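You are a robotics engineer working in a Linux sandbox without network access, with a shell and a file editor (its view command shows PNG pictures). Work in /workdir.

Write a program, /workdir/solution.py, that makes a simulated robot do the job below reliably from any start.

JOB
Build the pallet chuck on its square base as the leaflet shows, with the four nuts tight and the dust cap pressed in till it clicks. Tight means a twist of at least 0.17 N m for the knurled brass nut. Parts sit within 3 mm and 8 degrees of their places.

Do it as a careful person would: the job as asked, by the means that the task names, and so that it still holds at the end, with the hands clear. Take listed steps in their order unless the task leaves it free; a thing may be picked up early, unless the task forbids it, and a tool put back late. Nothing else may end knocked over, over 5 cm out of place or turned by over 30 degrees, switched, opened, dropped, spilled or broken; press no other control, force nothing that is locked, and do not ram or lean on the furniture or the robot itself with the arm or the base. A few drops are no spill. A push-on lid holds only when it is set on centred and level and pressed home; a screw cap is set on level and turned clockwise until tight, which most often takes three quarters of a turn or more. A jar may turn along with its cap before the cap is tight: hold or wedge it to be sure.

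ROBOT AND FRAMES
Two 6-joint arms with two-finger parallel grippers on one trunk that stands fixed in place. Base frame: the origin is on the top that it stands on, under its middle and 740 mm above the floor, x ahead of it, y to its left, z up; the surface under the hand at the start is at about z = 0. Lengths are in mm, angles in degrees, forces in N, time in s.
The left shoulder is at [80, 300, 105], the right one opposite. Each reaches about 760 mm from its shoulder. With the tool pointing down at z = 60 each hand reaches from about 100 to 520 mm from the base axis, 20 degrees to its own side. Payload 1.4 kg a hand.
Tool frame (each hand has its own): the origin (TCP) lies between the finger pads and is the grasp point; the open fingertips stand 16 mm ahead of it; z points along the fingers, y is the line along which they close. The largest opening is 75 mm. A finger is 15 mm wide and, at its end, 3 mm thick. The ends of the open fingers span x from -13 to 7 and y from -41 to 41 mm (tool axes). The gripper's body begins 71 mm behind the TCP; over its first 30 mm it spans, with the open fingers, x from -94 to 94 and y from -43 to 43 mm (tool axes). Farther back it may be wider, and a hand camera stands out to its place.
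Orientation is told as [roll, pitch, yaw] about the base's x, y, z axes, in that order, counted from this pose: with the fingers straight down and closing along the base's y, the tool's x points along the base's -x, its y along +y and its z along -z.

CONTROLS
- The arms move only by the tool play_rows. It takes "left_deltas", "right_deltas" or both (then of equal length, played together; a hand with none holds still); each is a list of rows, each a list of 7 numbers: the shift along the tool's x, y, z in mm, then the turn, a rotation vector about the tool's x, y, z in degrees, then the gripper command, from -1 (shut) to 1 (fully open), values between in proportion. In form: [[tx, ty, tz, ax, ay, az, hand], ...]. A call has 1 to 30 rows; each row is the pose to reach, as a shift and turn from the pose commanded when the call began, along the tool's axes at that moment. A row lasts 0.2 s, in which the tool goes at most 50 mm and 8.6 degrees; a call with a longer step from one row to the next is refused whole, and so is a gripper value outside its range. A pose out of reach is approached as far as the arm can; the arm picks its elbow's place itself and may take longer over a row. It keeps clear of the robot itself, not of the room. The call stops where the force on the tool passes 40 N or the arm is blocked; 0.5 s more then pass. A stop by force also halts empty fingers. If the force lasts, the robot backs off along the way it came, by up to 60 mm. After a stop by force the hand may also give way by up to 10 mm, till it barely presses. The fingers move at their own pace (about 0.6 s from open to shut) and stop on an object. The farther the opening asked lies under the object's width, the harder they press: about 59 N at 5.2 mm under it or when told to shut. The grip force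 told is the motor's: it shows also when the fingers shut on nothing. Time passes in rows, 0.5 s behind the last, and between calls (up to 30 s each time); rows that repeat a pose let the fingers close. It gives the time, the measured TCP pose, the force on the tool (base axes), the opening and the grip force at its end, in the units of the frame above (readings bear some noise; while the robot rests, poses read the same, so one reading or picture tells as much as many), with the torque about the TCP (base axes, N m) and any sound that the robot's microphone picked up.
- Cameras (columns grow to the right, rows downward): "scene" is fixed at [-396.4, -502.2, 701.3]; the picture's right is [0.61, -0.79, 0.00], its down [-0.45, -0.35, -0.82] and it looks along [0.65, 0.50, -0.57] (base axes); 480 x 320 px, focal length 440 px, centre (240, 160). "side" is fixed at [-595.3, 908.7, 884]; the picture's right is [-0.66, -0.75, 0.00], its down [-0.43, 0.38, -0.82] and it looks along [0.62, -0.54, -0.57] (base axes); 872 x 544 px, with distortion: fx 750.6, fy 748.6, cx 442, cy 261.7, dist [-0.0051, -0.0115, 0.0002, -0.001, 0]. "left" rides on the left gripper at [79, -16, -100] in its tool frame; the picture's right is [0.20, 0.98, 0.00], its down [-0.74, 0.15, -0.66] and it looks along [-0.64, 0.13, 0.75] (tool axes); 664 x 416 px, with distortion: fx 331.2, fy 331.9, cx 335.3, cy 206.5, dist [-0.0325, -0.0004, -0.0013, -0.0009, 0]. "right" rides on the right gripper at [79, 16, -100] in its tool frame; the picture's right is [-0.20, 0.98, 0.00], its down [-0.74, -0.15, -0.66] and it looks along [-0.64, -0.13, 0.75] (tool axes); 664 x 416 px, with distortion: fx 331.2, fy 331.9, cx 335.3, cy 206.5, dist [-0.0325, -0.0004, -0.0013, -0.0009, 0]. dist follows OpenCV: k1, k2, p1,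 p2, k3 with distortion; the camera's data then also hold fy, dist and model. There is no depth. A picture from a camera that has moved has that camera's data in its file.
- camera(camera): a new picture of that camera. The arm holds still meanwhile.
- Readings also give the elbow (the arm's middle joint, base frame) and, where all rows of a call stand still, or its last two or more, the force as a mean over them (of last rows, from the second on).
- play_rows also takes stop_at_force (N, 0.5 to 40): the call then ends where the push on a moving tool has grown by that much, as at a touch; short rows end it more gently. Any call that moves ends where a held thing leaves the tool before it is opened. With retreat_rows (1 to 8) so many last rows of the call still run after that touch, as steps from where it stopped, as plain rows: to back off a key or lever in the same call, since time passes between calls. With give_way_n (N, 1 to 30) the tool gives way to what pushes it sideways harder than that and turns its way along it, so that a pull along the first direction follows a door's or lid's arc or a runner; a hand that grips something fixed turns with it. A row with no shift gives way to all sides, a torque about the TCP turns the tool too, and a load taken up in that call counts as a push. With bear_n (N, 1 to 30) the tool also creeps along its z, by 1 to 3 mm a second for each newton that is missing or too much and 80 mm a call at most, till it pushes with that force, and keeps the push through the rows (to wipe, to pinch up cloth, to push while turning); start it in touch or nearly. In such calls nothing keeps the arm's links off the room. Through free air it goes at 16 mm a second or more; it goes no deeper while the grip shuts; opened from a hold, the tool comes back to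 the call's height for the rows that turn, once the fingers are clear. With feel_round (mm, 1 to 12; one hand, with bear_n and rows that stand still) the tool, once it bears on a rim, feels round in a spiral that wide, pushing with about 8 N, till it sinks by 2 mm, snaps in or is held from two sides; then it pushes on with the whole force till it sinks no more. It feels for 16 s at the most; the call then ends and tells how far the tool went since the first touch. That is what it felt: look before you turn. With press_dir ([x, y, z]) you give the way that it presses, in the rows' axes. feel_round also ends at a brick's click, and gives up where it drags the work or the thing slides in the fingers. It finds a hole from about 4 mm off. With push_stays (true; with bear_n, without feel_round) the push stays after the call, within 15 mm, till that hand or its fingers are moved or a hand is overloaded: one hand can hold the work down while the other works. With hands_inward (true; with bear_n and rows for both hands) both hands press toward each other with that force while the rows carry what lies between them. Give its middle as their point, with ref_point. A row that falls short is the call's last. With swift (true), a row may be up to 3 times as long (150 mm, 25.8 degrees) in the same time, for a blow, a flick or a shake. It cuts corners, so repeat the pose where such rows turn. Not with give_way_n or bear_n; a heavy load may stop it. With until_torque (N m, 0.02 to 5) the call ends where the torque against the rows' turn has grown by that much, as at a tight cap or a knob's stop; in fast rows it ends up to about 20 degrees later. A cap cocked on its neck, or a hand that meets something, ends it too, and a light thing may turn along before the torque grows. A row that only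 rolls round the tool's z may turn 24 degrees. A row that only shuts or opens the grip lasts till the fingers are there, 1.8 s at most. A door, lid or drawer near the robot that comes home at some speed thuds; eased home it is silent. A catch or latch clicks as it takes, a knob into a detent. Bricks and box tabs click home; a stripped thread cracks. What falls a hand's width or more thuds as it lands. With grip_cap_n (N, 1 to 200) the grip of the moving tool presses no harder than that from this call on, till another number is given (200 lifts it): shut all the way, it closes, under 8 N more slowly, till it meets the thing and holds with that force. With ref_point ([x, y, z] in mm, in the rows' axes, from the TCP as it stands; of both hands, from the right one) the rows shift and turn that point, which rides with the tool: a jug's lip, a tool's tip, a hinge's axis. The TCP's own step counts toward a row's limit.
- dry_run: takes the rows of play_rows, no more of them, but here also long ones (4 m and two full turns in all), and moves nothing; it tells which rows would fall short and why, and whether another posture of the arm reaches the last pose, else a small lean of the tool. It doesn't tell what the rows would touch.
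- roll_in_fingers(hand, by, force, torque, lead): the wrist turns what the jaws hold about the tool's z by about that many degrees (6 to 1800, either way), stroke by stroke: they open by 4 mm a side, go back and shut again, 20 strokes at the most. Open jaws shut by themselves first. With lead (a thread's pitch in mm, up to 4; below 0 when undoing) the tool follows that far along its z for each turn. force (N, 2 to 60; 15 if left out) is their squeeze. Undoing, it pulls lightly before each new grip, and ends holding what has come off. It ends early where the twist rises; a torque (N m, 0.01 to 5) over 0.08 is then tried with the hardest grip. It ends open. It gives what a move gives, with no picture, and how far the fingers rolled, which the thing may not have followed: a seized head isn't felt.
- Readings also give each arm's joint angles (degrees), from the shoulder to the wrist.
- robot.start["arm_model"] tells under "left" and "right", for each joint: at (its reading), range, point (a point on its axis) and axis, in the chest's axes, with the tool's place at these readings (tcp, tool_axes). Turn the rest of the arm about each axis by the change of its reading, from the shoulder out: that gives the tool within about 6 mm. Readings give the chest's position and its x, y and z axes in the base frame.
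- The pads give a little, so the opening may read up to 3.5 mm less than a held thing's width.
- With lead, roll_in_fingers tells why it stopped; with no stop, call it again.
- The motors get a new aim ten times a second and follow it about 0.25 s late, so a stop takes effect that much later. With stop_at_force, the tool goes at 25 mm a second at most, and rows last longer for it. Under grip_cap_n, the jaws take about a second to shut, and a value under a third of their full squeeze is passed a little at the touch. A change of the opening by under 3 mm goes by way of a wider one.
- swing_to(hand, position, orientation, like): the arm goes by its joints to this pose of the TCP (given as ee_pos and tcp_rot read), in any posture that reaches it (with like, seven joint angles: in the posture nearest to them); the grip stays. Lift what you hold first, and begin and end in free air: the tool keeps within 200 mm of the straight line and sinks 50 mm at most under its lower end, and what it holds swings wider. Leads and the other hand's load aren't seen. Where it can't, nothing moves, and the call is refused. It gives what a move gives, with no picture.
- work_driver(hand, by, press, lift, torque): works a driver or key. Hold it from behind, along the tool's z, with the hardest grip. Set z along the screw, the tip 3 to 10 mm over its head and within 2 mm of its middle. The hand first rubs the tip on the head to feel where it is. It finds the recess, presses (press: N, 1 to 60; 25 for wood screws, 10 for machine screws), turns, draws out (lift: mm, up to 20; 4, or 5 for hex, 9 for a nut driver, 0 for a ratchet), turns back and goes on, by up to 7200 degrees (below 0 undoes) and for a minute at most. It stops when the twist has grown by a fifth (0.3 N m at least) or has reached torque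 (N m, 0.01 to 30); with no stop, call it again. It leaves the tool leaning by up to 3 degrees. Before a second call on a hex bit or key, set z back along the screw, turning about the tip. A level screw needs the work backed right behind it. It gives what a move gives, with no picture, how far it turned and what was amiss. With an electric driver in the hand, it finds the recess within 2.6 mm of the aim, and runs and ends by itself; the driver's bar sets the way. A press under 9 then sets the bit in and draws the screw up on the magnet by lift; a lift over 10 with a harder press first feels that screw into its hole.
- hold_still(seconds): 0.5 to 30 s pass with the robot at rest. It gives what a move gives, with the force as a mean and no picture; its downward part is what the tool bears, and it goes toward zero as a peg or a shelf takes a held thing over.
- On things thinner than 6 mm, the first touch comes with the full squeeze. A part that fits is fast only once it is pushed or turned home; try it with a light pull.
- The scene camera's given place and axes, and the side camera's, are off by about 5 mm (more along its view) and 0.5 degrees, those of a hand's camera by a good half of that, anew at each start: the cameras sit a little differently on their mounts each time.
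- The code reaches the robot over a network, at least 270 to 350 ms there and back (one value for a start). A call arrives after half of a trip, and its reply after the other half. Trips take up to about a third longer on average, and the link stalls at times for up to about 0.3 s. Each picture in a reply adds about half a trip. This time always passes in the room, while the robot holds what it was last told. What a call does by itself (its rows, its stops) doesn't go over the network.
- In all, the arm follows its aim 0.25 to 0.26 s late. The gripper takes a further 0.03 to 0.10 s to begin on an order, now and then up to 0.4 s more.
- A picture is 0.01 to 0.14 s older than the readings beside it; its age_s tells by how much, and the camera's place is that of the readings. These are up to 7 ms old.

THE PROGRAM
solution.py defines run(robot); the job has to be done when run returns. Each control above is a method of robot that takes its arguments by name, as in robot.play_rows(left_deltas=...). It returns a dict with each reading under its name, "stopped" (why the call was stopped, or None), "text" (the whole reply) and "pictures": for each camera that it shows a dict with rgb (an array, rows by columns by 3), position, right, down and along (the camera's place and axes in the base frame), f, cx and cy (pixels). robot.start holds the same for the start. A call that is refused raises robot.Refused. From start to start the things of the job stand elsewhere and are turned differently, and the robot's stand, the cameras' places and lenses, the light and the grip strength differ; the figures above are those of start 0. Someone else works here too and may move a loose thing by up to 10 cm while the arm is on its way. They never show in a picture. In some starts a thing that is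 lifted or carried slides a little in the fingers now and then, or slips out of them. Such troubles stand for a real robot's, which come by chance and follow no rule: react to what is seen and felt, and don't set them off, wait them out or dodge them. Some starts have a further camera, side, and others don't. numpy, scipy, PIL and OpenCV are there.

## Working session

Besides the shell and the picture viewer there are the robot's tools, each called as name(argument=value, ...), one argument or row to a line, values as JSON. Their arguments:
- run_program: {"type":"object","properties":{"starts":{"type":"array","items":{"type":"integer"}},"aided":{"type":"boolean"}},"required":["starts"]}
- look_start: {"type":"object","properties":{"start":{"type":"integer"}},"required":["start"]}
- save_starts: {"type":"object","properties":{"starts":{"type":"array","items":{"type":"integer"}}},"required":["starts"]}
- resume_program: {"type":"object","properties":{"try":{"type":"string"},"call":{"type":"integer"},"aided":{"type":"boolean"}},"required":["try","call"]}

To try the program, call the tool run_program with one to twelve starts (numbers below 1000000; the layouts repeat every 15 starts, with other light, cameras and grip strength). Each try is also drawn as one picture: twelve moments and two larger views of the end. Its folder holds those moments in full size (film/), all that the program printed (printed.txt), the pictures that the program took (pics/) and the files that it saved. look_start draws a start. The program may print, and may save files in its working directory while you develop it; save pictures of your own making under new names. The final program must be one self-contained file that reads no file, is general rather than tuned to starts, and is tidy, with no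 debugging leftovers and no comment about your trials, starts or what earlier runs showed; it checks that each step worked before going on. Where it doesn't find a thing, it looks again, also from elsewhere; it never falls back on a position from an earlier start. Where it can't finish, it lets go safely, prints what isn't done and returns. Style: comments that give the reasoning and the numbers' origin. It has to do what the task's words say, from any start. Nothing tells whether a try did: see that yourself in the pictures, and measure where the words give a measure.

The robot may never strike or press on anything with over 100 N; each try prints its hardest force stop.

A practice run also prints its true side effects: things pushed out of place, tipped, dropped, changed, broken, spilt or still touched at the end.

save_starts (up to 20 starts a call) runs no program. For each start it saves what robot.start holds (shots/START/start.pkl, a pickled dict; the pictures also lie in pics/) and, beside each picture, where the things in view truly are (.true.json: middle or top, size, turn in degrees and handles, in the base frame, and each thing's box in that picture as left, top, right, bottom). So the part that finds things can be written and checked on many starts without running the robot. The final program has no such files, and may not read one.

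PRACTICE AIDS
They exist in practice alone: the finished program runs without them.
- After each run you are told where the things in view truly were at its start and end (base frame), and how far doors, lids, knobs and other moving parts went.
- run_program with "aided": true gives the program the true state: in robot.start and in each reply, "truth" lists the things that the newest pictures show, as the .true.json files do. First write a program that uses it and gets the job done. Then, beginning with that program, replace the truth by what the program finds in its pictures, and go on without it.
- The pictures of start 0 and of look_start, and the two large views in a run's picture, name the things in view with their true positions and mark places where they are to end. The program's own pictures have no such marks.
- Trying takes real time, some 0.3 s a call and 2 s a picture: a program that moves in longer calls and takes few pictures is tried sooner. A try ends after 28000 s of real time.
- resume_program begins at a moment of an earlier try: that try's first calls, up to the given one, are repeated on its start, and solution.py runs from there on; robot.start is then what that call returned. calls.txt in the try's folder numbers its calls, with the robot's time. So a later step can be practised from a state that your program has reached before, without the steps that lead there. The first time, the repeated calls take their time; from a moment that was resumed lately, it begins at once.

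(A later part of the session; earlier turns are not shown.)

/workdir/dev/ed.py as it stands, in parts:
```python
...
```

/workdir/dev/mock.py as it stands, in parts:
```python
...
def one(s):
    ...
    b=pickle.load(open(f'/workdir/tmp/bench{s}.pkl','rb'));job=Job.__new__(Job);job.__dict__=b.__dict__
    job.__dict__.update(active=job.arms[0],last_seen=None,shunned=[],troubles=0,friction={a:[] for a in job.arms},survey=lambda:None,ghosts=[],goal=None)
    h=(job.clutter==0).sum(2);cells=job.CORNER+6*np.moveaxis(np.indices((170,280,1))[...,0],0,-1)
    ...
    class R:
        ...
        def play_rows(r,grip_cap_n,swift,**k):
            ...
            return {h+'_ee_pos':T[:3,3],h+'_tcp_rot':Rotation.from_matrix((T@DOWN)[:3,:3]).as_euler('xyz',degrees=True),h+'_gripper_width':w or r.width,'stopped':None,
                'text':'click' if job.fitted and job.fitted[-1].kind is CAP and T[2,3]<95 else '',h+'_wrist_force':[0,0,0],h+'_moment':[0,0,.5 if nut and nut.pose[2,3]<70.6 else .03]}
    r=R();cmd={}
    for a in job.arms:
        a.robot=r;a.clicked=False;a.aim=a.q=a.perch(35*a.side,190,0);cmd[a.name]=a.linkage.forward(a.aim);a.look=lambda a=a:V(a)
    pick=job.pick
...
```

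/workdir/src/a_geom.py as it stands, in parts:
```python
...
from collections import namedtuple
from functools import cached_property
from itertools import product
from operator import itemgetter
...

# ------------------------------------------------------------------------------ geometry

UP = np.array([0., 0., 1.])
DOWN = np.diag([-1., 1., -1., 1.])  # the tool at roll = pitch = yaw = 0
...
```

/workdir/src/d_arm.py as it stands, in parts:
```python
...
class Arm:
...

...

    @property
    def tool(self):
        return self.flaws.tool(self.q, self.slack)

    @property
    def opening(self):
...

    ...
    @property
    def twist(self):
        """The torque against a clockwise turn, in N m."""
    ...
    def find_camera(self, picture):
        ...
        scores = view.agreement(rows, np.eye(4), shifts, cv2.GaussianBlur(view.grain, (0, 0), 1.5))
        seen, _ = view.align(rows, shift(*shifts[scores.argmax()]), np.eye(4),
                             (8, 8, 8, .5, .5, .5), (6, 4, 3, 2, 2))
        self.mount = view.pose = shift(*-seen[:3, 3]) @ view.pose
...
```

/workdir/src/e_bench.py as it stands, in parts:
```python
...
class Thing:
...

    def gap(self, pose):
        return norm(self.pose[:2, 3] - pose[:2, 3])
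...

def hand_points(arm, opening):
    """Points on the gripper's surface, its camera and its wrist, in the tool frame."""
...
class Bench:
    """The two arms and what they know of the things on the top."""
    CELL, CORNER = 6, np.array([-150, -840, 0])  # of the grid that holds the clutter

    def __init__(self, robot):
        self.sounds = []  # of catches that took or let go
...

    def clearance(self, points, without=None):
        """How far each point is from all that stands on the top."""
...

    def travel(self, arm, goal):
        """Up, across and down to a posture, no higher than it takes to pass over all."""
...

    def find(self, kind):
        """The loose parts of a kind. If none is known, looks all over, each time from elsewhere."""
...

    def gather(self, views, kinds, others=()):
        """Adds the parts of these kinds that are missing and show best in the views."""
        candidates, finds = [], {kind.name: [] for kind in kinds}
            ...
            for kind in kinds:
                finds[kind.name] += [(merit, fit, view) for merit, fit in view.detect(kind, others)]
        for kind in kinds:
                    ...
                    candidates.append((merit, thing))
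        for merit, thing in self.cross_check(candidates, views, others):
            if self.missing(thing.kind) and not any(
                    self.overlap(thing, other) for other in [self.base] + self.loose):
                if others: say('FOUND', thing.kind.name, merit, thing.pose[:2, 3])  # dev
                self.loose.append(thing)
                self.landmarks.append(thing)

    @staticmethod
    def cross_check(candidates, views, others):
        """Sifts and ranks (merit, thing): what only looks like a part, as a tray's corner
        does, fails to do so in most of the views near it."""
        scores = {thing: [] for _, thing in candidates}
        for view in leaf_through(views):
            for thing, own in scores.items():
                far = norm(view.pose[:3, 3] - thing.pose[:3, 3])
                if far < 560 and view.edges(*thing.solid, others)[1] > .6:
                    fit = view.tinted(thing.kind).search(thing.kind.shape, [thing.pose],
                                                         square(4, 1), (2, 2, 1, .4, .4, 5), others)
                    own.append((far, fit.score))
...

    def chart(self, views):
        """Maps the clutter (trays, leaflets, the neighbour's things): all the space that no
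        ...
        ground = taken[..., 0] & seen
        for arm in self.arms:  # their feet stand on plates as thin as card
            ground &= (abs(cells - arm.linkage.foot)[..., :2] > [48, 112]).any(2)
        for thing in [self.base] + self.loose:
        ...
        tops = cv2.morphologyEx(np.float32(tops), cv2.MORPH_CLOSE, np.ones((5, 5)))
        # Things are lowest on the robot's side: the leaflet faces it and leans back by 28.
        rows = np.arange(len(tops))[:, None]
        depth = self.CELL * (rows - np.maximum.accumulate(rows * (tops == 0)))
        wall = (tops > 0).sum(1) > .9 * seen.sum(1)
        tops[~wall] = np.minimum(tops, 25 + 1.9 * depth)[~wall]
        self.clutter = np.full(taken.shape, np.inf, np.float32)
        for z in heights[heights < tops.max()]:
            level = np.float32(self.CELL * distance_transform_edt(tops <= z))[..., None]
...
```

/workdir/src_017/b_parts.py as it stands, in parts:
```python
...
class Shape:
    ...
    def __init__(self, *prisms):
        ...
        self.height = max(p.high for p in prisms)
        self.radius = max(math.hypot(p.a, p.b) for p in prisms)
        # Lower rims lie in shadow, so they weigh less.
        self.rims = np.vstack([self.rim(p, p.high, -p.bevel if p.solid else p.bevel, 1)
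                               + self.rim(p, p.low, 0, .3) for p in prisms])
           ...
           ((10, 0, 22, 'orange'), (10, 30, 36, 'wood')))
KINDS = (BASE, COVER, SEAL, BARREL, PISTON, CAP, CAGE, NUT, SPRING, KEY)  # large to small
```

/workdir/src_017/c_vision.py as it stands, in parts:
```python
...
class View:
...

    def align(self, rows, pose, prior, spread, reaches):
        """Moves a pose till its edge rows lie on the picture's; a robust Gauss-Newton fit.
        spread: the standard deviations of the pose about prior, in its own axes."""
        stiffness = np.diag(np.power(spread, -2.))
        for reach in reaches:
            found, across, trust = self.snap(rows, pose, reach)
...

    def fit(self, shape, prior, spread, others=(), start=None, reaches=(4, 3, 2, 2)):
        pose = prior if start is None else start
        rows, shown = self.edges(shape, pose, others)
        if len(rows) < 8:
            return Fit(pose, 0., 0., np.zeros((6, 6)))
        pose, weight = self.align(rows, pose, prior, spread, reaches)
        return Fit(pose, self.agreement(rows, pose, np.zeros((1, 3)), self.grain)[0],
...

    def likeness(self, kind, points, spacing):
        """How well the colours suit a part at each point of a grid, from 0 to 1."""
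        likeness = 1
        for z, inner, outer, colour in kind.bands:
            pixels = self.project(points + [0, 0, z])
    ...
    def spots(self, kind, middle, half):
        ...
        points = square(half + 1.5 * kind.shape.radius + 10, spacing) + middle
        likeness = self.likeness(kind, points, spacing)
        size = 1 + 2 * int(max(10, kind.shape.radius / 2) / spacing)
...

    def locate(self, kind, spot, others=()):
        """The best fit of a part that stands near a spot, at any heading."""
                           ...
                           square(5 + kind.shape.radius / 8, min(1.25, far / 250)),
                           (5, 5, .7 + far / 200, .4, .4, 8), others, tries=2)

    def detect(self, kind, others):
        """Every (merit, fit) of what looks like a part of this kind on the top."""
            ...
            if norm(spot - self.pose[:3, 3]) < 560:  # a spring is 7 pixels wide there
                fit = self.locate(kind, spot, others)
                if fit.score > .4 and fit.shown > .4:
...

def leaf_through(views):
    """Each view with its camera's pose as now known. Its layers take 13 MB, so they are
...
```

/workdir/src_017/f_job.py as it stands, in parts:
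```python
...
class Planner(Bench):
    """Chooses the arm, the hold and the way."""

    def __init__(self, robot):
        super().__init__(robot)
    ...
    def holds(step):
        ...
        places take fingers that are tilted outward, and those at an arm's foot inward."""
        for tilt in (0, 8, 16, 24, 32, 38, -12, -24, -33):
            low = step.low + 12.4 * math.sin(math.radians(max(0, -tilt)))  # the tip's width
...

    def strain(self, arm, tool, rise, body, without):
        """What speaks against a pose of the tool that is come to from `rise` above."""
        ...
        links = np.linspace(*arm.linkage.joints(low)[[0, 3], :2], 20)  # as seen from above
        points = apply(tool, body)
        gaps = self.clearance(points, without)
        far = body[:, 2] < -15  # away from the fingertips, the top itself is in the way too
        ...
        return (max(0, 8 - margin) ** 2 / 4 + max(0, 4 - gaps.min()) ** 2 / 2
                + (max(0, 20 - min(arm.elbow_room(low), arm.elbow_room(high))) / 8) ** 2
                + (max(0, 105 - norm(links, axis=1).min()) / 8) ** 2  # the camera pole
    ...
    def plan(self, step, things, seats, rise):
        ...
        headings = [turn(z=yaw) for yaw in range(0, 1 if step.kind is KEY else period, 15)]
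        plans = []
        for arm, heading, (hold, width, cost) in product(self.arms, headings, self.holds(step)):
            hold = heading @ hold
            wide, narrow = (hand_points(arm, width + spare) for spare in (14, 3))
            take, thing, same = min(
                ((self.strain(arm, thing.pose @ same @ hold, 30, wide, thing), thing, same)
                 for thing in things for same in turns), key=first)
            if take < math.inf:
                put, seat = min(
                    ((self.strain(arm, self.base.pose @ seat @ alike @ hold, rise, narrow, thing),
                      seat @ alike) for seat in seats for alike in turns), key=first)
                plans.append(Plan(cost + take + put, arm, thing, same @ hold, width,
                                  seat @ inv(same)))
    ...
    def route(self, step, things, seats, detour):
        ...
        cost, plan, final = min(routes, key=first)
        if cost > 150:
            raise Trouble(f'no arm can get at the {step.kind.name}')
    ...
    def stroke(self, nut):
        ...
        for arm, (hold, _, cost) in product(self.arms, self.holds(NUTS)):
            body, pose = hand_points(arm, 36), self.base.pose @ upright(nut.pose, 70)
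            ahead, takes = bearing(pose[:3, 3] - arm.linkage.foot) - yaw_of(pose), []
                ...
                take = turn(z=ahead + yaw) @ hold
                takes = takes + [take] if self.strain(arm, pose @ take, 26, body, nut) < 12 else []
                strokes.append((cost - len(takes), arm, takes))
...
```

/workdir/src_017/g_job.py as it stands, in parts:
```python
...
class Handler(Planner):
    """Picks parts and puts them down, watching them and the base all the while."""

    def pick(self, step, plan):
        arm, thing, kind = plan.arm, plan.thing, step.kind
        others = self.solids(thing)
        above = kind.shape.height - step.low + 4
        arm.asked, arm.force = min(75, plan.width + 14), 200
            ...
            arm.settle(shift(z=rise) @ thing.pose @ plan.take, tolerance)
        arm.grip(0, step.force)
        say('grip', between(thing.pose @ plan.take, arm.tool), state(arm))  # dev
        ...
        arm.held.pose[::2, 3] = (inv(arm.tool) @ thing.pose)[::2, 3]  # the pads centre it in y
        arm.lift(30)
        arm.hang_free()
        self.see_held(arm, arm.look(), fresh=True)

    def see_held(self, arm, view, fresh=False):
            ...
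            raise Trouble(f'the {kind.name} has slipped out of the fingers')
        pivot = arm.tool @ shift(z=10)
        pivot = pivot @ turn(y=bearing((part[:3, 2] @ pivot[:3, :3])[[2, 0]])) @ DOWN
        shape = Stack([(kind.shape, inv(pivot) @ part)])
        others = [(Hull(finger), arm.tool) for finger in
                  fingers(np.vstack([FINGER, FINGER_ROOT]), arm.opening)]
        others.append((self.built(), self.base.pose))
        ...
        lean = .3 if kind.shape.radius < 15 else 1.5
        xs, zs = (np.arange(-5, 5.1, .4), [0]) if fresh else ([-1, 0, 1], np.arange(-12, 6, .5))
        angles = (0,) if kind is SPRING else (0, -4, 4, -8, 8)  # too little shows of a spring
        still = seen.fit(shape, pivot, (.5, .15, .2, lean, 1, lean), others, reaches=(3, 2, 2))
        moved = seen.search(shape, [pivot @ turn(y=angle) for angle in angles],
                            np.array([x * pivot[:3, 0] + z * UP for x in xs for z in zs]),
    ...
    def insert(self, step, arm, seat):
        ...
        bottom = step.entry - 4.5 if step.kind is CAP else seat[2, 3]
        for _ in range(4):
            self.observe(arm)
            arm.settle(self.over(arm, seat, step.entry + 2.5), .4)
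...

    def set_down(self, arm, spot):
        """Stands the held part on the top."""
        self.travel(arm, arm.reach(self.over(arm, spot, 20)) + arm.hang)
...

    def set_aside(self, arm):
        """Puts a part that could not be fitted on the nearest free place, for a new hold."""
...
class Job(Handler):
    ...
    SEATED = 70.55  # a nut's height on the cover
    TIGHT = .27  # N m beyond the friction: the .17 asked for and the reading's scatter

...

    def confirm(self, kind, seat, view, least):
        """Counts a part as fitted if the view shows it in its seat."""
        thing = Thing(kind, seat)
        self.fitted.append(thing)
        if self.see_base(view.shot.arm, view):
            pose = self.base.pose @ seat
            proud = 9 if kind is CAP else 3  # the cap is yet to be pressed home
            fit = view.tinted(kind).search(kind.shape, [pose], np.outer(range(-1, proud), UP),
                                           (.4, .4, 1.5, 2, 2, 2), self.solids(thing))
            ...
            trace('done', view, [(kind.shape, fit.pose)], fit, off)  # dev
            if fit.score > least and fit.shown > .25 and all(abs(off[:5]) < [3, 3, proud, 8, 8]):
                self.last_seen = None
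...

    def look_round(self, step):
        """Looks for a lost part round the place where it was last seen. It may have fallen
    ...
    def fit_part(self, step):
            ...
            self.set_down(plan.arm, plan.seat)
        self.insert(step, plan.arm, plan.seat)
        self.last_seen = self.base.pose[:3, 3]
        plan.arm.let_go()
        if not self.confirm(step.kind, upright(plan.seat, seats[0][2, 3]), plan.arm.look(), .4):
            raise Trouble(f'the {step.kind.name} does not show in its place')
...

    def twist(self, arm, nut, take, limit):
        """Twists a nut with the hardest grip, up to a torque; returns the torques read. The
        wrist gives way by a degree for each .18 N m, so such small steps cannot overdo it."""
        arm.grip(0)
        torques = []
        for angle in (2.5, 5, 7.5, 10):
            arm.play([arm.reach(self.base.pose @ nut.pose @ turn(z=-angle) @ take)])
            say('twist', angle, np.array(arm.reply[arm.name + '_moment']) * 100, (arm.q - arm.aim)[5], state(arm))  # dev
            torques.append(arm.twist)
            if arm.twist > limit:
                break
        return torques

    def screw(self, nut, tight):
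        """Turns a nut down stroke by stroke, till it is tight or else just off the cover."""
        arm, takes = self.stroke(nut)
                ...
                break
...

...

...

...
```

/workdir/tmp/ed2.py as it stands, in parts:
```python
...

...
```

View /workdir/tmp/m.png

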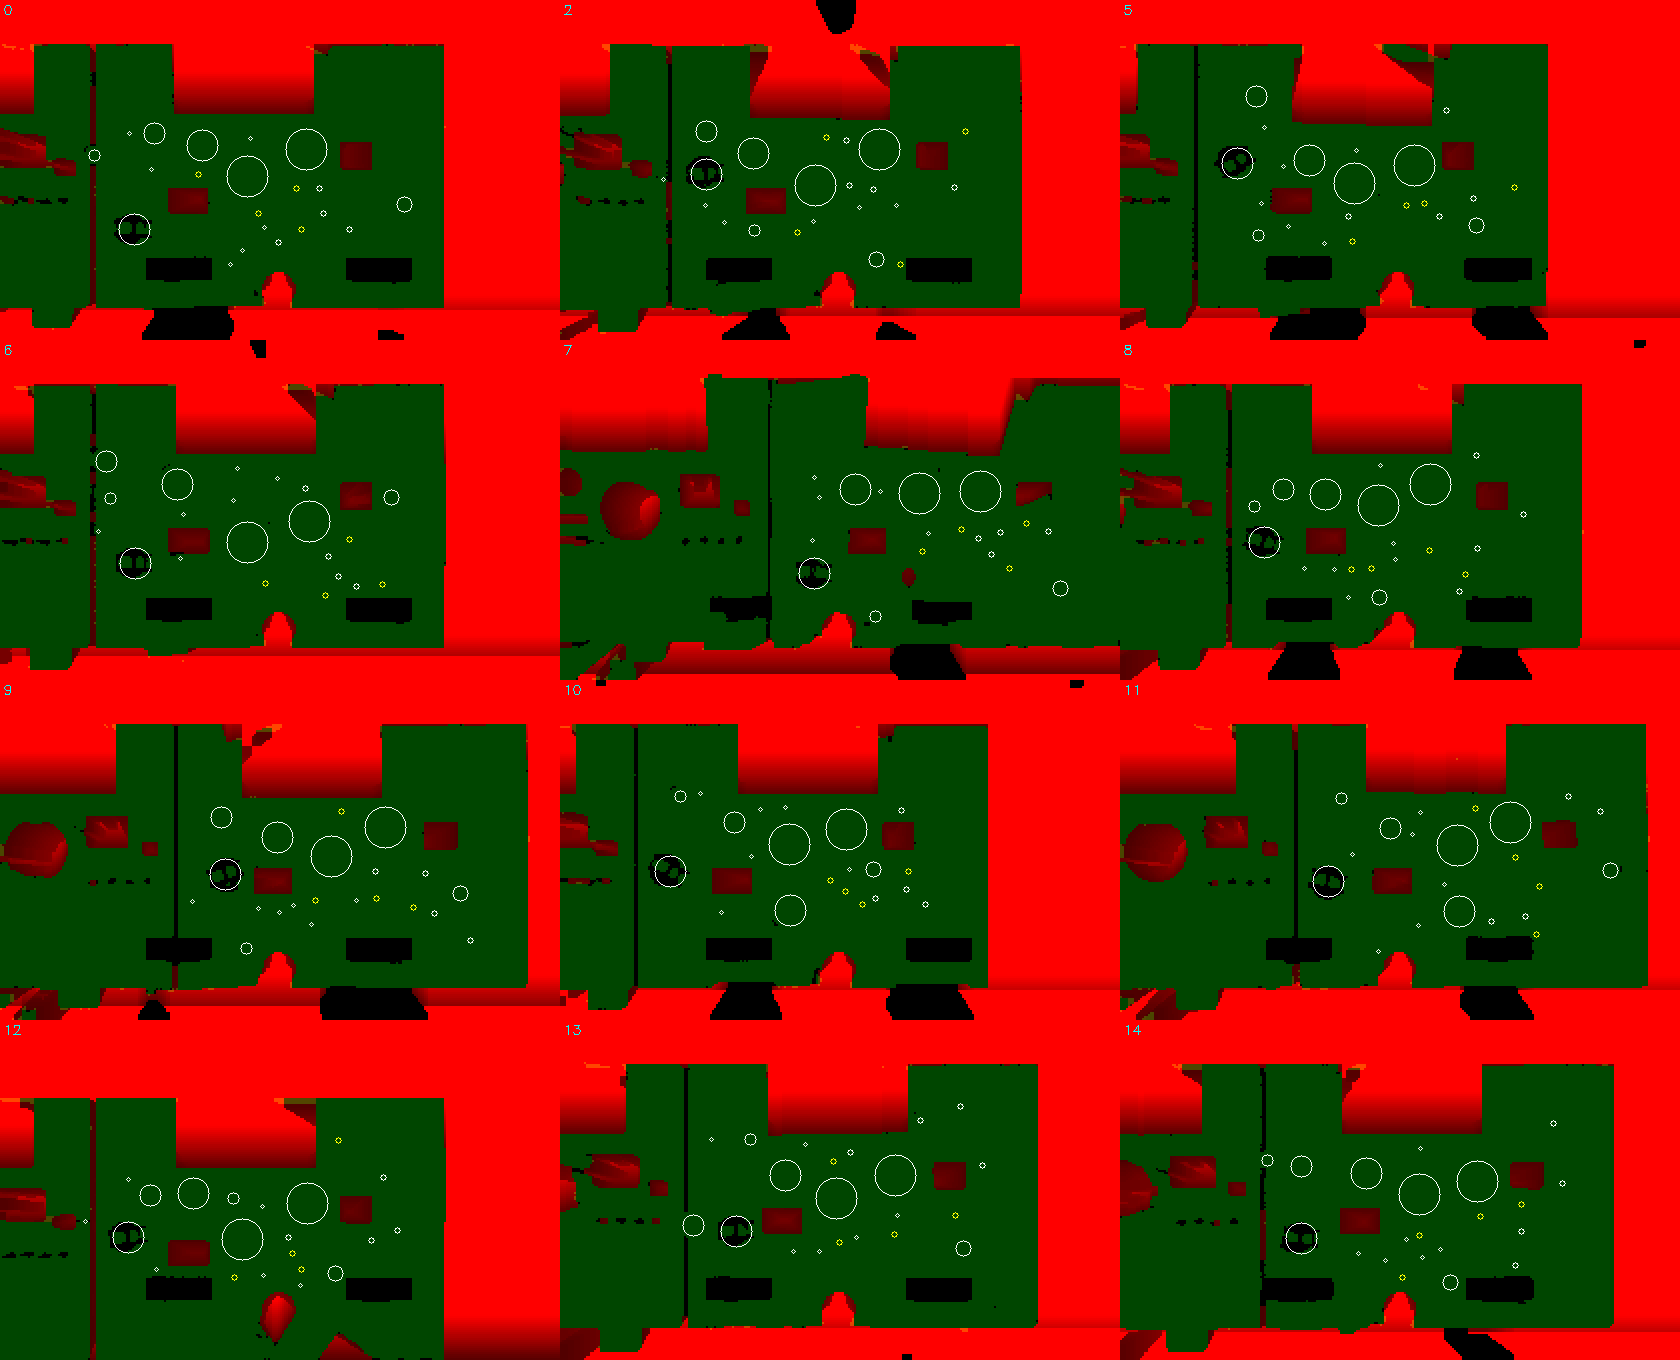

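```bash
cd /workdir && grep -h SURVEY runs/01[67]_start*/log.txt | cut -c1-75; python - <<'EOF'
exec(open('/workdir/dev/ed.py').read())
f='src/e_bench.py'
cut(f,"        # Things are lowest on the robot's side",'        self.clutter = np.full','''        # Things are lowest on the robot's side: the leaflet faces it and leans back by 28.
        rows = np.arange(len(tops))[:, None]
        depth = rows - np.maximum.accumulate(rows * self.bare)
        depth = np.where(depth < rows, depth, distance_transform_edt(tops))  # off the top
        depth[np.flatnonzero(self.bare.sum(1) > 20)[-1]:] = len(tops)  # the wall behind it
        tops = np.minimum(tops, 25 + 1.9 * self.CELL * depth)
''')
EOF
```

```text
54 SURVEY [8, 4] missing [] [('bas', 318, 135, 12), ('bar', 387, 271, 10), 
54 SURVEY [7, 5] missing [] [('bas', 261, 97, 12), ('cov', 324, -87, 7), ('
54 SURVEY [3, 6] missing [] [('bas', 411, -238, 9), ('bar', 416, -40, 10), 
54 SURVEY [6, 6] missing [] [('bas', 373, 65, 12), ('bar', 408, 224, 9), ('
54 SURVEY [4, 7] missing [] [('bas', 341, -156, 11), ('bar', 399, 6, 8), ('
54 SURVEY [8, 5] missing [] [('bas', 378, 151, 13), ('cov', 421, -19, 7), (
54 SURVEY [4, 7] missing [] [('bas', 373, -174, 11), ('bar', 176, -180, 7),
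54 SURVEY [5, 5] missing [] [('bas', 210, 112, 10), ('bar', 348, 258, 9), (
54 SURVEY [6, 5] missing [] [('bas', 334, 12, 11), ('bar', 402, 162, 9), ('
54 SURVEY [5, 6] missing [] [('bas', 348, -57, 11), ('nut', 225, -58, 11), 
```

```bash
cd /workdir && export OMP_NUM_THREADS=1 OPENBLAS_NUM_THREADS=1 && cat > tmp/ed3.py <<'EOF'
exec(open('dev/ed.py').read())
sub('src/a_geom.py','from functools import cached_property','from functools import cached_property, lru_cache')
sub('src/a_geom.py','from itertools import product','from itertools import islice, product')

f='src/b_parts.py'
sub(f,'''        self.radius = max(math.hypot(p.a, p.b) for p in prisms)
''','''        self.radius = max(math.hypot(p.a, p.b) for p in prisms)
        self.middle = self.height / 2 * UP
''')
cut(f,'KINDS = (',None,'''KINDS = (BASE, COVER, SEAL, BARREL, PISTON, CAP, CAGE, NUT, SPRING, KEY)  # large to small
FITTINGS = Shape(Prism(1, 0, 20, 50, 78))  # the room that the base's brass air fittings take


def lies(kind):
    """The ways in which a dropped part may lie, as poses about its middle: a small one
    upright or on a side, a flat one level or with an edge on something."""
    poses = [turn(z=yaw) for yaw in range(0, kind.period or 1, 15)]
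    if kind.shape.radius < 22:
        poses += [turn(z=way) @ turn(y=90) @ face for way in range(0, 180, 15)
                  for face in poses[::6]]
    else:
        poses += [turn(z=way) @ turn(y=tilt) @ turn(z=-way) @ pose for tilt in (9, 20)
                  for way in range(0, 360, 45) for pose in poses]
    return [pose @ shift(*-kind.shape.middle) for pose in poses]
''')

f='src/c_vision.py'
sub(f,'''    def fit(self, shape, prior, spread, others=(), start=None, reaches=(4, 3, 2, 2)):
        pose = prior if start is None else start
''','''    def fit(self, shape, pose, spread, others=(), reaches=(3, 2, 2)):
''')
sub(f,'self.align(rows, pose, prior, spread, reaches)','self.align(rows, pose, spread, reaches)')
sub(f,'def align(self, rows, pose, prior, spread, reaches):','def align(self, rows, prior, spread, reaches):')
sub(f,'''        stiffness = np.diag(np.power(spread, -2.))
''','''        pose, stiffness = prior, np.diag(np.power(spread, -2.))
''')
sub('src/d_arm.py','''view.align(rows, shift(*shifts[scores.argmax()]), np.eye(4),
                             (8, 8, 8, .5, .5, .5), (6, 4, 3, 2, 2))''','''view.align(rows, shift(*shifts[scores.argmax()]), (8, 8, 8, .5, .5, .5),
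                             (6, 4, 3, 2, 2))''')
sub(f,'''    def likeness(self, kind, points, spacing):
        """How well the colours suit a part at each point of a grid, from 0 to 1."""''','''    def likeness(self, bands, points, spacing):
        """How well the colours suit a part's bands at each point of a grid, from 0 to 1."""''')
sub(f,'colour in kind.bands:','colour in bands:')
sub(f,'self.likeness(kind, points, spacing)','self.likeness(kind.bands, points, spacing)')
sub(f,'def locate(self, kind, spot, others=()):','def locate(self, kind, spot):')
sub(f,'.4, .4, 8), others, tries=2)','.4, .4, 8), tries=2)')
sub(f,'def detect(self, kind, others):','def detect(self, kind):')
sub(f,'self.locate(kind, spot, others)','self.locate(kind, spot)')
sub(f,'''def leaf_through(views):''','''class Panel(list):
    """Views from several sides that find a part together, whichever way it lies."""

    def locate(self, kind, spot, others):
        """The best (score, pose) of a part with its middle near a spot."""
        spacing, lean = (1.5, 1.5) if kind.shape.radius < 22 else (2.5, 6)
        shifts = spacing * (np.indices((11, 11, 11)).reshape(3, -1).T - 5)
        grains, starts = [cv2.GaussianBlur(view.grain, (0, 0), spacing) for view in self], []
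        for lie in lies(kind):
            pose, scores = shift(*spot) @ lie, np.zeros(len(shifts))
            for view, grain in zip(self, grains):
                rows, shown = view.edges(kind.shape, pose, others)
                if len(rows) >= 8:
                    rows = rows[::1 + len(rows) // 120]
                    scores += shown * view.agreement(rows, pose, shifts, grain)
            starts.append((scores.max(), shift(*spot + shifts[scores.argmax()]), lie))
        return max((self.fit(Stack([(kind.shape, lie)]), middle, (4, 4, 4, lean, lean, 6), others)
                    for _, middle, lie in sorted(starts, key=first)[-4:]), key=first)

    def fit(self, shape, pose, spread, others):
        """Pools the views' fits by their weights. One view alone cannot earn the full score."""
        for reaches in ((6, 4), (4, 3), (3, 2), (2, 2)):
            fits = [view.fit(shape, pose, spread, others, reaches) for view in self]
            pose = pose @ step(np.linalg.solve(
                sum(fit.weight for fit in fits) + np.diag(np.power(spread, -2.)),
                sum(fit.weight @ between(pose, fit.pose) for fit in fits)))
        fits = [view.fit(shape, pose, [.5] * 6, others, (2, 2)) for view in self]
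        return (sum(fit.score * fit.shown for fit in fits)
                / max(1.3, sum(fit.shown for fit in fits)), pose @ shape[0][1])


def leaf_through(views):''')

f='src/e_bench.py'
sub(f,'def hand_points(arm, opening):','@lru_cache\ndef hand_points(arm, opening):')
cut(f,'    def find(self, kind):','    def gather','')
sub(f,'''    def gather(self, views, kinds, others=()):
        """Adds the parts of these kinds that are missing and show best in the views."""''','''    def gather(self, views, kinds):
        """Adds the parts of these kinds that show best in the views."""''')
sub(f,'view.detect(kind, others)]','''view.detect(kind)
                                     if self.base.gap(fit.pose) < self.SPAN]''')
sub(f,'self.cross_check(candidates, views, others)','self.cross_check(candidates, views)')
sub(f,"                if others: say('FOUND', thing.kind.name, merit, thing.pose[:2, 3])  # dev\n",'')
sub(f,'def cross_check(candidates, views, others):','def cross_check(candidates, views):')
sub(f,'view.edges(*thing.solid, others)[1]','view.edges(*thing.solid)[1]')
sub(f,'(2, 2, 1, .4, .4, 5), others)','(2, 2, 1, .4, .4, 5))')
sub(f,'''that holds the clutter
''','''that holds the clutter
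    SPAN = 600  # the parts lie within 500 of the base, the next workplace's from 650 on
''')
sub(f,'''    def chart(self, views):''','''    def suspects(self, kind, views, middle, half, levels):
        """The places round a point whose colours suit a lost part, best first."""
        _, inner, outer, colour = kind.bands[0]
        beyond = max(kind.shape.radius, kind.shape.height / 2) + 8
        bands = (0, inner, outer, colour), (0, beyond, beyond + 8, '-' + colour)
        points = np.array([square(half, 3) + (*middle[:2], z) for z in levels])
        likeness, seen = 0, 1
        for view in leaf_through(views):
            likeness += np.array([view.likeness(bands, level, 3) for level in points])
            seen += np.array([sample(view.open, view.project(level)) for level in points])
        for level, own in zip(points, likeness):
            gaps = self.clearance(level)
            own *= self.vacant(kind, level, 3) & ((level[..., 2] < 25) | (gaps < beyond))
            own[gaps < 1] /= 2  # clutter has all colours
        likeness /= seen
        while likeness.max() > .08:
            spot = points.reshape(-1, 3)[likeness.argmax()]
            likeness[norm(points - spot, axis=-1) < beyond] = 0
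            yield spot

    def vacant(self, kind, points, room):
        """Whether a part seen with its middle at a point is not just a known look-alike."""
        known = Stack([*self.solids(), (FITTINGS, self.base.pose)])
        return (known.distance(points) > room) | (kind.count == 1)

    def hunt(self, kind, near, seats):
        """The pose of a lost part within a hand's span of a point, or None. It may lie on
        other things, or have fallen right into one of its seats."""
        arm = min(self.arms, key=lambda arm: norm(near - arm.linkage.foot))
        views = list(self.circle(arm, near, (-70, 0, 70)))
        spots = [apply(self.base.pose @ seat, kind.shape.middle) for seat in seats
                 if self.base.gap(shift(*near)) < 150]
        if views:
            spots += islice(self.suspects(kind, views, near, 150, range(6, 95, 8)), 8)
        panel, found = Panel(view.tinted(kind) for view in views), [(.36, None)]
        for spot in spots:
            score, pose = panel.locate(kind, spot, self.solids())
            middle = apply(pose, [kind.shape.middle])
            say('  spot', spot, score, middle[0], tilt_of(pose), self.vacant(kind, middle, 0), self.in_clutter(middle))  # dev
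            if self.vacant(kind, middle, 0):
                found.append((score - .12 * self.in_clutter(middle), pose))
        for view in views: trace('hunt', view, [(kind.shape, max(found[1:], key=first, default=(0, shift(*near)))[1])])  # dev
        return max(found, key=first)[1]

    def chart(self, views):''')
cut(f,'    def clearance','    def travel','''    def off_clutter(self, points):
        cells = np.moveaxis(points - self.CORNER, -1, 0) / self.CELL
        return map_coordinates(self.clutter, cells, order=1, mode='nearest')

    def clearance(self, points, without=None):
        """How far each point is from all that stands on the top."""
        gaps = Stack([(FIXTURES, np.eye(4)), *self.solids(without)]).distance(points)
        return gaps if self.clutter is None else np.minimum(gaps, self.off_clutter(points))

''')
sub(f,'.12 * self.in_clutter(middle), pose))','.12 * (self.off_clutter(middle * [1, 1, 0])[0] < 1), pose))')
sub(f,'self.in_clutter(middle))  # dev','self.off_clutter(middle * [1, 1, 0]))  # dev')
sub(f,'''            gaps = self.clearance(level)
            own *= self.vacant(kind, level, 3) & ((level[..., 2] < 25) | (gaps < beyond))
            own[gaps < 1] /= 2  # clutter has all colours
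''','''            borne = (level[..., 2] < 25) | (self.clearance(level) < beyond)
            own *= borne & self.vacant(kind, level, 3)
            own[self.off_clutter(level) < 1] /= 2  # it has all colours
''')

f='src/f_job.py'
cut(f,'        for tilt in (0, 8, 16','    def strain','''        for tilt in (0, 8, 16, 24, 32, 38, -12, -24, -33, -40):
            low = step.low + 12.4 * math.sin(math.radians(max(0, -tilt)))  # the tip's width
            ahead = max(tilt / 12, -tilt / 30) - 7.5  # keeps the pads across the part's axis
            for yaw, rim in product((0, 90) if step.kind is KEY else [0], {step.rim, -step.rim}):
                yield (turn(z=yaw) @ shift(ahead, rim, low) @ turn(y=-tilt) @ DOWN @ inv(TIP),
                       20 if yaw else step.width, (tilt / 12) ** 2 + 2 * (tilt < 0))

''')
sub(f,'def strain(self, arm, tool, rise, body, without):','def strain(self, arm, tool, rise, opening, without):')
sub(f,'''        points = apply(tool, body)
''','''        room = min(arm.elbow_room(low, opening), arm.elbow_room(high, opening))
        body = hand_points(arm, opening)
        points = apply(tool, body)
''')
sub(f,'(max(0, 20 - min(arm.elbow_room(low), arm.elbow_room(high))) / 8) ** 2','(max(0, 18 - room) / 3) ** 2')
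cut(f,'            wide, narrow =','                plans.append','''            take, thing, same = min(
                ((self.strain(arm, thing.pose @ same @ hold, 18, width + 14, thing), thing, same)
                 for thing in things for same in turns), key=first)
            if take < math.inf:
                put, seat = min(
                    ((self.strain(arm, self.base.pose @ seat @ hold, rise, width + 3, thing), seat)
                     for seat in seats), key=first)
''')
sub(f,'''        plans = []
        for arm, heading''','''        seats, plans = [seat @ same for seat in seats for same in turns], []
        for arm, heading''')
sub(f,'''    @staticmethod
    def passing(step):''','''    def handy_spots(self, arm, kind, near, without=None):
        """Free places between a point and where an arm moves best, at all headings."""
        ideal = (near + arm.linkage.foot + [280, 0, 0]) / 2
        return [spot @ turn(z=yaw) for spot in self.free_spots(kind, ideal, without)
                for yaw in range(0, 360, 15)]

    def righting(self, thing):
        """The plan to stand a fallen part up. It is taken with the fingers tilted one way
        and set down with them tilted the other, as far as the top lets them; it tips the
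        last 9 degrees by itself. Where there is no room for that, it is laid elsewhere first."""
        shape, plans = thing.kind.shape, []
        middle = apply(thing.pose, shape.middle)
        # Tilted fingers reach 9 below the point between their pads.
        z = max(middle[2], apply(thing.pose, shape.rims[:, :3])[:, 2].min() + 10)
        ways = [(43, -38, 180), (-36, 45, 0)] + [
            (tilt, tilt, yaw) for tilt in (0, 20, 36, -30) for yaw in (0, 90)]
        for arm in self.arms:
            spots = self.handy_spots(arm, thing.kind, middle, thing)
            for end, (taken, given, yaw) in product((0, 180), ways):
                pose = about(middle, turn(z=end)) @ thing.pose  # either end may be its top
                level = shift(*(middle + 4 * pose[:3, 2])[:2], z - 2 * (taken == 0)) @ turn(
                    z=bearing(pose[:, 2]) + yaw)
                hold = inv(pose) @ level @ turn(y=-taken) @ DOWN @ shift(-1, 0, -10)
                stance = turn(y=taken - given) @ inv(level) @ pose
                _, ys, zs = apply(stance, shape.rims[:, :3]).T
                stance, width = shift(z=-zs.min()) @ stance, np.ptp(ys)
                take = self.strain(arm, pose @ hold, 18, width + 14, thing) + 25 * (taken == given)
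                if spots and take < self.BEARABLE:
                    put, seat = min(((self.strain(arm, self.base.pose @ spot @ stance @ hold, 30,
                                                  width + 6, thing), spot @ stance)
                                     for spot in spots), key=first)
                    plans.append((take + put, pose, Plan(take + put, arm, thing, hold, width, seat)))
        if not plans:
            raise Trouble(f'no arm can get at the fallen {thing.kind.name}')
        _, thing.pose, plan = min(plans, key=first)
        say('RIGHT', plan.cost, plan.arm.name, 180 - tilt_of(thing.pose @ plan.take), tilt_of(plan.seat), plan.width, (self.base.pose @ plan.seat)[:3, 3])  # dev
        return plan

    @staticmethod
    def passing(step):''')
sub(f,'if cost > 150:','if cost > self.BEARABLE:')
sub(f,'''    """Chooses the arm, the hold and the way."""
''','''    """Chooses the arm, the hold and the way."""
    BEARABLE = 150  # a plan that costs more has the hand 13 mm deep in something
''')
sub(f,'body, pose = hand_points(arm, 36), self.base.pose','pose = self.base.pose')
sub(f,'26, body, nut)','26, 36, nut)')

f='src/g_job.py'
cut(f,'        above = kind.shape.height','        arm.grip(0, step.force)','''        tips = apply(thing.pose @ plan.take, FINGER[1:3] + [0, 0, 3.5])
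        above = apply(thing.pose, kind.shape.rims[:, :3])[:, 2].max() - tips[:, 2].min() + 4
        arm.asked, arm.force = min(75, plan.width + 14), 200
        self.travel(arm, arm.eased(shift(z=above + 12) @ thing.pose @ plan.take))
        for rise, shifts, least, tolerance in ((above, square(13, .6), .3, 2),
                                               (0, square(2, .5), .25, .7)):
            view, level = arm.look(), shift(*thing.pose[:2, 3], thing.rests)
            lie = shift(*-thing.pose[:3, 3]) @ thing.pose
            spin = 5 if kind.period or thing.fallen else .01
            fit = view.tinted(kind).search(Stack([(kind.shape, lie)]), [level], shifts,
                                           (3, 3, .7, .3, .3, spin), others)
            trace('pick', view, [(kind.shape, fit.pose @ lie)], fit, between(thing.pose, fit.pose @ lie))  # dev
            if fit.score < least:
                self.forget(thing)
                raise Trouble(f'the {kind.name} is not where it was')
            thing.pose = upright(fit.pose, fit.pose[2, 3]) @ lie
            arm.settle(shift(z=rise) @ thing.pose @ plan.take, tolerance)
''')
sub(f,'''        arm.lift(30)
        arm.hang_free()
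''','''        self.stance = shift(*-plan.seat[:2, 3]) @ plan.seat if thing.fallen else np.eye(4)
        arm.lift(30)
        arm.hang_free()
''')
sub(f,'''watching them and the base all the while."""
''','''watching them and the base all the while."""

    def __init__(self, robot):
        super().__init__(robot)
        self.stance = np.eye(4)  # how the held part can be put on the top
''')
sub('src/e_bench.py','''    def gap(self, pose):''','''    @property
    def fallen(self):
        return tilt_of(self.pose) > 45

    def gap(self, pose):''')
sub(f,'''        pivot = arm.tool @ shift(z=10)
''','''        if tilt_of(self.stance) > 1:
            return  # a fallen part is only put down again, by feel
        pivot = arm.tool @ shift(z=10)
''')
sub(f,'''fingers(np.vstack([FINGER, FINGER_ROOT]), arm.opening)]''','''fingers(np.vstack([FINGER, FINGER_ROOT]), arm.opening + 2.5 * (kind is SPRING))]''')
cut(f,'        xs, zs = (np.arange','        moved = seen','''        # Too little shows of a spring to move it far on.
        roll, angles = (1.2, [0]) if kind is SPRING else (5, [0, -4, 4, -8, 8])
        xs, zs = (np.arange(-roll, roll + .1, .4), [0]) if fresh else (
            [-1, 0, 1], np.arange(-12, 6, .5))
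        still = seen.fit(shape, pivot, (.5, .15, .2, lean, 1, lean), others)
''')
cut(f,'        for _ in range(4):\n            self.observe(arm)','    def set_down','''        for aside in (0, 1.5, -1.5, 3):  # the camera is least sure along its line of sight
            self.observe(arm)
            sight = unit((inv(self.base.pose) @ arm.tool)[:2, 0])
            aim = shift(*aside * sight) @ seat
            arm.settle(self.over(arm, aim, step.entry + 2.5), .4)
            say('above', self.height(arm), offset(self, arm, seat), state(arm))  # dev
            if self.sink(arm, aim, bottom):
                return
            arm.line(self.over(arm, seat, step.entry + 6))
        raise Trouble(f'the {step.kind.name} does not go in')

''')
cut(f,'        """Stands the held part on the top."""','\n\n# ---------------','''        """Puts the held part on the top, by feel: something may have been moved there."""
        kind, ground = arm.held.kind, spot[2, 3]
        self.travel(arm, arm.eased(self.over(arm, spot, ground + 36)))
        self.see_held(arm, arm.look())
        for _ in range(12):
            left = self.height(arm) - ground
            arm.line(self.over(arm, spot, ground + left - np.clip(left - 4, 3.5, 12)), 4)
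            say('down', self.height(arm), state(arm))  # dev
            if self.height(arm) - ground > left - .7:
                break
        pose = arm.tool @ arm.held.pose
        if self.height(arm) - ground > 12:
            row, column = ((pose[:2, 3] - self.CORNER[:2]) / self.CELL).astype(int)
            self.bare[row - 8:row + 9, column - 8:column + 9] = False
            raise Trouble(f'something stands where the {kind.name} was to go')
        arm.let_go()
        self.loose.append(Thing(kind, pose if tilt_of(pose) > 45 else upright(pose, 0)))
        self.last_seen = None

    def set_aside(self, arm):
        """Puts a part that could not be fitted on a free place, for a new hold."""
        kind, hold = arm.held.kind, inv(arm.held.pose)
        spots = [spot @ self.stance for spot in self.handy_spots(arm, kind, arm.tool[:3, 3])]
        if not spots:
            raise Trouble(f'there is no room to put the {kind.name} down')
        self.set_down(arm, min(spots, key=lambda spot: self.strain(
            arm, self.base.pose @ spot @ hold, 30, arm.opening + 6, None)))
''')
cut(f,'    def look_round','        self.insert(step, plan.arm, plan.seat)','''    def look_round(self, step, near):
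        """Looks for a lost part round a point, and notes it as loose or fitted."""
        kind, seats = step.kind, self.free_seats(step)
        pose = self.hunt(kind, near, seats)
        if pose is None:
            return False
        say('FOUND', kind.name, pose[:3, 3], tilt_of(pose))  # dev
        for seat in seats:
            off = inv(self.base.pose @ seat) @ pose
            if (norm(off[:2, 3]) < 2 and abs(off[2, 3]) < self.proud(kind) and tilt_of(off) < 8
                    and abs(wrap(yaw_of(off), kind.period or 1)) < 8):
                self.fitted.append(Thing(kind, seat))
                return True
        self.loose.append(Thing(kind, pose))
        return True

    def seek(self, step):
        """Looks all over for a lost part, each time from elsewhere."""
        for aside in (8, -8, 20):
            middle = self.base.pose[:3, 3]
            spots = self.suspects(step.kind, self.sweep(aside), middle, self.SPAN, [10])
            if any(self.look_round(step, spot) for spot in (*islice(spots, 3), middle)):
                return
        raise Hopeless(f'a {step.kind.name} is nowhere to be seen')

    def fit_part(self, step):
        """Brings one part of a step to its seat."""
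        seats = self.free_seats(step)
        if self.last_seen is not None and self.missing(step.kind):
            self.look_round(step, self.last_seen)
        self.last_seen = None
        if self.missing(step.kind) == len(seats):
            self.seek(step)
        if len(self.free_seats(step)) < len(seats):
            return
        things = [thing for thing in self.loose if thing.kind is step.kind]
        for _ in range(3):
            if all(thing.fallen for thing in things):
                things = [self.relay(step, self.righting(things[0]))]
        things = [thing for thing in things if not thing.fallen]
        if not things:
            raise Trouble(f'there is no room to stand the {step.kind.name} up')
        plan, final = self.route(step, things, seats, detour=True)
        if not final:
            plan, _ = self.route(step, [self.relay(step, plan)], seats, detour=False)
        self.pick(step, plan)
''')
sub(f,'''    def set_aside(self, arm):''','''    def relay(self, step, plan):
        """Moves a part to another place on the top, and returns it as it is there."""
        self.pick(step, plan)
        self.set_down(plan.arm, plan.seat)
        return self.loose[-1]

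    def set_aside(self, arm):''')
cut(f,'    def confirm','        thing = Thing(kind, seat)','''    @staticmethod
    def proud(kind):
        """How far a part may stand above its seat; the cap is yet to be pressed home."""
        return 7 if kind is CAP else 3

    def confirm(self, kind, seat, view):
        """Counts a part as fitted if the view shows it in its seat."""
''')
sub(f,'''            pose = self.base.pose @ seat
            proud = 9 if kind is CAP else 3  # the cap is yet to be pressed home
''','''            pose, proud = self.base.pose @ seat, self.proud(kind)
''')
sub(f,'fit.score > least and fit.shown > .25','fit.score > .35 and fit.shown > .25')
sub(f,'plan.arm.look(), .4):','plan.arm.look()):')
cut(f,'    def twist','    def screw','''    def twist(self, arm, nut, take, limit):
        """Twists a nut with the hardest grip; tells if the torque passed a limit. The wrist
        gives way by a degree for each .18 N m, so such small steps cannot overdo it."""
        arm.grip(0)
        torques = [0.]
        for angle in range(2, 13, 2):
            arm.play([arm.reach(self.base.pose @ nut.pose @ turn(z=-angle) @ take)])
            say('twist', angle, np.array(arm.reply[arm.name + '_moment']) * 100, (arm.q - arm.aim)[5], state(arm))  # dev
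            torques.append(arm.twist)
            if np.average(torques[-2:], weights=(1, 2)) > limit:  # one reading may be a stray
                return True
        if nut.pose[2, 3] > self.SEATED + 2:
            self.friction[arm] += torques[1:]
        return False

''')
cut(f,'            if left > 2 and count == 1:','            # A light grip','''            # A twist high on the stud tells what the joints' own friction reads.
            if left > 2 and count == 1 or left < (2 if stuck or not count else .5):
                limit = self.TIGHT + max(0, np.median(self.friction[arm] or .2))
                if self.twist(arm, nut, takes[0], limit) and left < 2:
                    break
''')
sub(f,'''            raise Trouble('the nut does not get tight')
        arm.let_go()
''','''            raise Trouble('the nut does not get tight')
        arm.let_go()
        return count
''')
sub(f,'''till it is tight or else just off the cover."""''','''till it is tight or else just off the cover.
        Returns the number of strokes."""''')
cut(f,'    def tighten_nuts','    def press_cap','''    def tighten_nuts(self):
        """Crosswise, and round again till none needs a stroke: each nut that squeezes the
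        seal eases the others. The first is left loose at first, as alone it would lever the
        cover up over the barrel's rim."""
        nuts = [thing for xy in STUDS for thing in self.fitted
                if thing.kind is NUT and thing.gap(shift(*xy)) < 5]
        strokes = []
        for nut in nuts * 5:
            strokes.append(self.persist(self.screw, nut, bool(strokes)))
            if len(strokes) >= 8 and not any(strokes[-4:]):
                break

    def clicked(self):
        """Whether the cap's catch was heard to take, and not to let go again."""
        return self.sounds[-1:] in (['click'], ['snap'])

''')
sub(f,'''take, 20,
                                               hand_points(arm, width + 14), cap), arm, take))''','''take, 20,
                                               width + 14, cap), arm, take))''')
cut(f,'            arm.play([arm.reach(shift(z=-depth) @ tool)], 3)',"            raise Trouble('the dust cap does",'''            if self.clicked() or arm.push > 35:
                break
            arm.play([arm.reach(shift(z=-depth) @ tool)], 3)
            say('press', depth, between(tool, arm.tool), state(arm))  # dev
        arm.let_go()
        if not self.clicked():
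''')
cut(f,'                for arm in self.arms:\n                    arm.clicked','                if step is NUTS','''                self.sounds.clear()
                while self.free_seats(step):
                    self.persist(self.fit_part, step)
''')
sub(f,'not any(arm.clicked for arm in self.arms):','not self.clicked():')
sub(f,"TIGHT = .27","TIGHT = .28")
sub('dev/mock.py',"'click' if","'heard: snap' if")
sub('dev/mock.py',"a.clicked=False;","a.sounds=job.sounds;a.caution=0;")
sub('dev/mock.py',"ghosts=[],","sounds=[],stance=np.eye(4),")
EOF
python tmp/ed3.py && python dev/build.py limit=80
time python dev/mock.py 6 11 12 10
```

```text
1991 lines 101424 bytes
Trying again: the left arm has no clear way.
11 [ 373. -174.] [] 536 calls 995 s; cpu 25 seal:r10 ring:r1 ring:r1 ring:r2 ring:r2 ring:r4/16 ring:l10/32 !!the left arm has no clear way ring:r2 rrel:r1 ston:r16 cage:l15/32 over:r1 nut:r1 nut:r1 nut:r5/16 nut:r8/24 Sr20 Sr21 Sr20 Sr20 Sr20 Sr21 Sr20 Sr20 Sr20 lock:r3/8 lock:r4/16 lock:r13 lock:r49(RELAY 77)/24@[ 146. -275.] lock:r2  cap:r2 

6 [261.  97.] [] 492 calls 923 s; cpu 31 seal:l7 ring:l1 ring:l1 ring:l1 ring:l1/8 ring:l3 ring:l4/16 rrel:l1 ston:l18/16 cage:l4 over:l2/8 nut:l1 nut:r1 nut:r3/16 nut:r14/33 Sl21 Sl21 Sl20 Sl21 Sl21 Sl21 Sl20 Sl21 Sl21 lock:r2/8 lock:r3/8 lock:l6/16 lock:l26/38@[ 131. -229.]  cap:r4/16 

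12 [211. 113.] [] 490 calls 914 s; cpu 29 seal:l7 ring:l1 ring:l1 ring:l1 ring:l1 ring:r4 ring:l16/24 rrel:l1 ston:l14 cage:l4 over:l2/8 nut:l1 nut:l1 nut:r1 nut:r2/8 Sl21 Sl21 Sl21 Sl21 Sl21 Sl21 Sl21 Sl21 Sl21 lock:l1 lock:r2/8 lock:r3/16 lock:r4/16  cap:l3 

10 [378. 151.] [] 514 calls 951 s; cpu 24 seal:l7 ring:l1 ring:l2 ring:l2 ring:l3 ring:l3 ring:l3/8 rrel:l1 ston:l15 cage:l6/8 over:l2/8 nut:l1 nut:l1 nut:l2 nut:l6/24 Sl21 Sl19 Sl21 Sl21 Sl21 Sl19 Sl21 Sl21 Sl21 lock:l3/8 lock:r6/24 lock:l10/32 lock:r13(RELAY inf) lock:l3  cap:l2 

real	0m55.952s
user	1m49.395s
sys	0m0.523s
```

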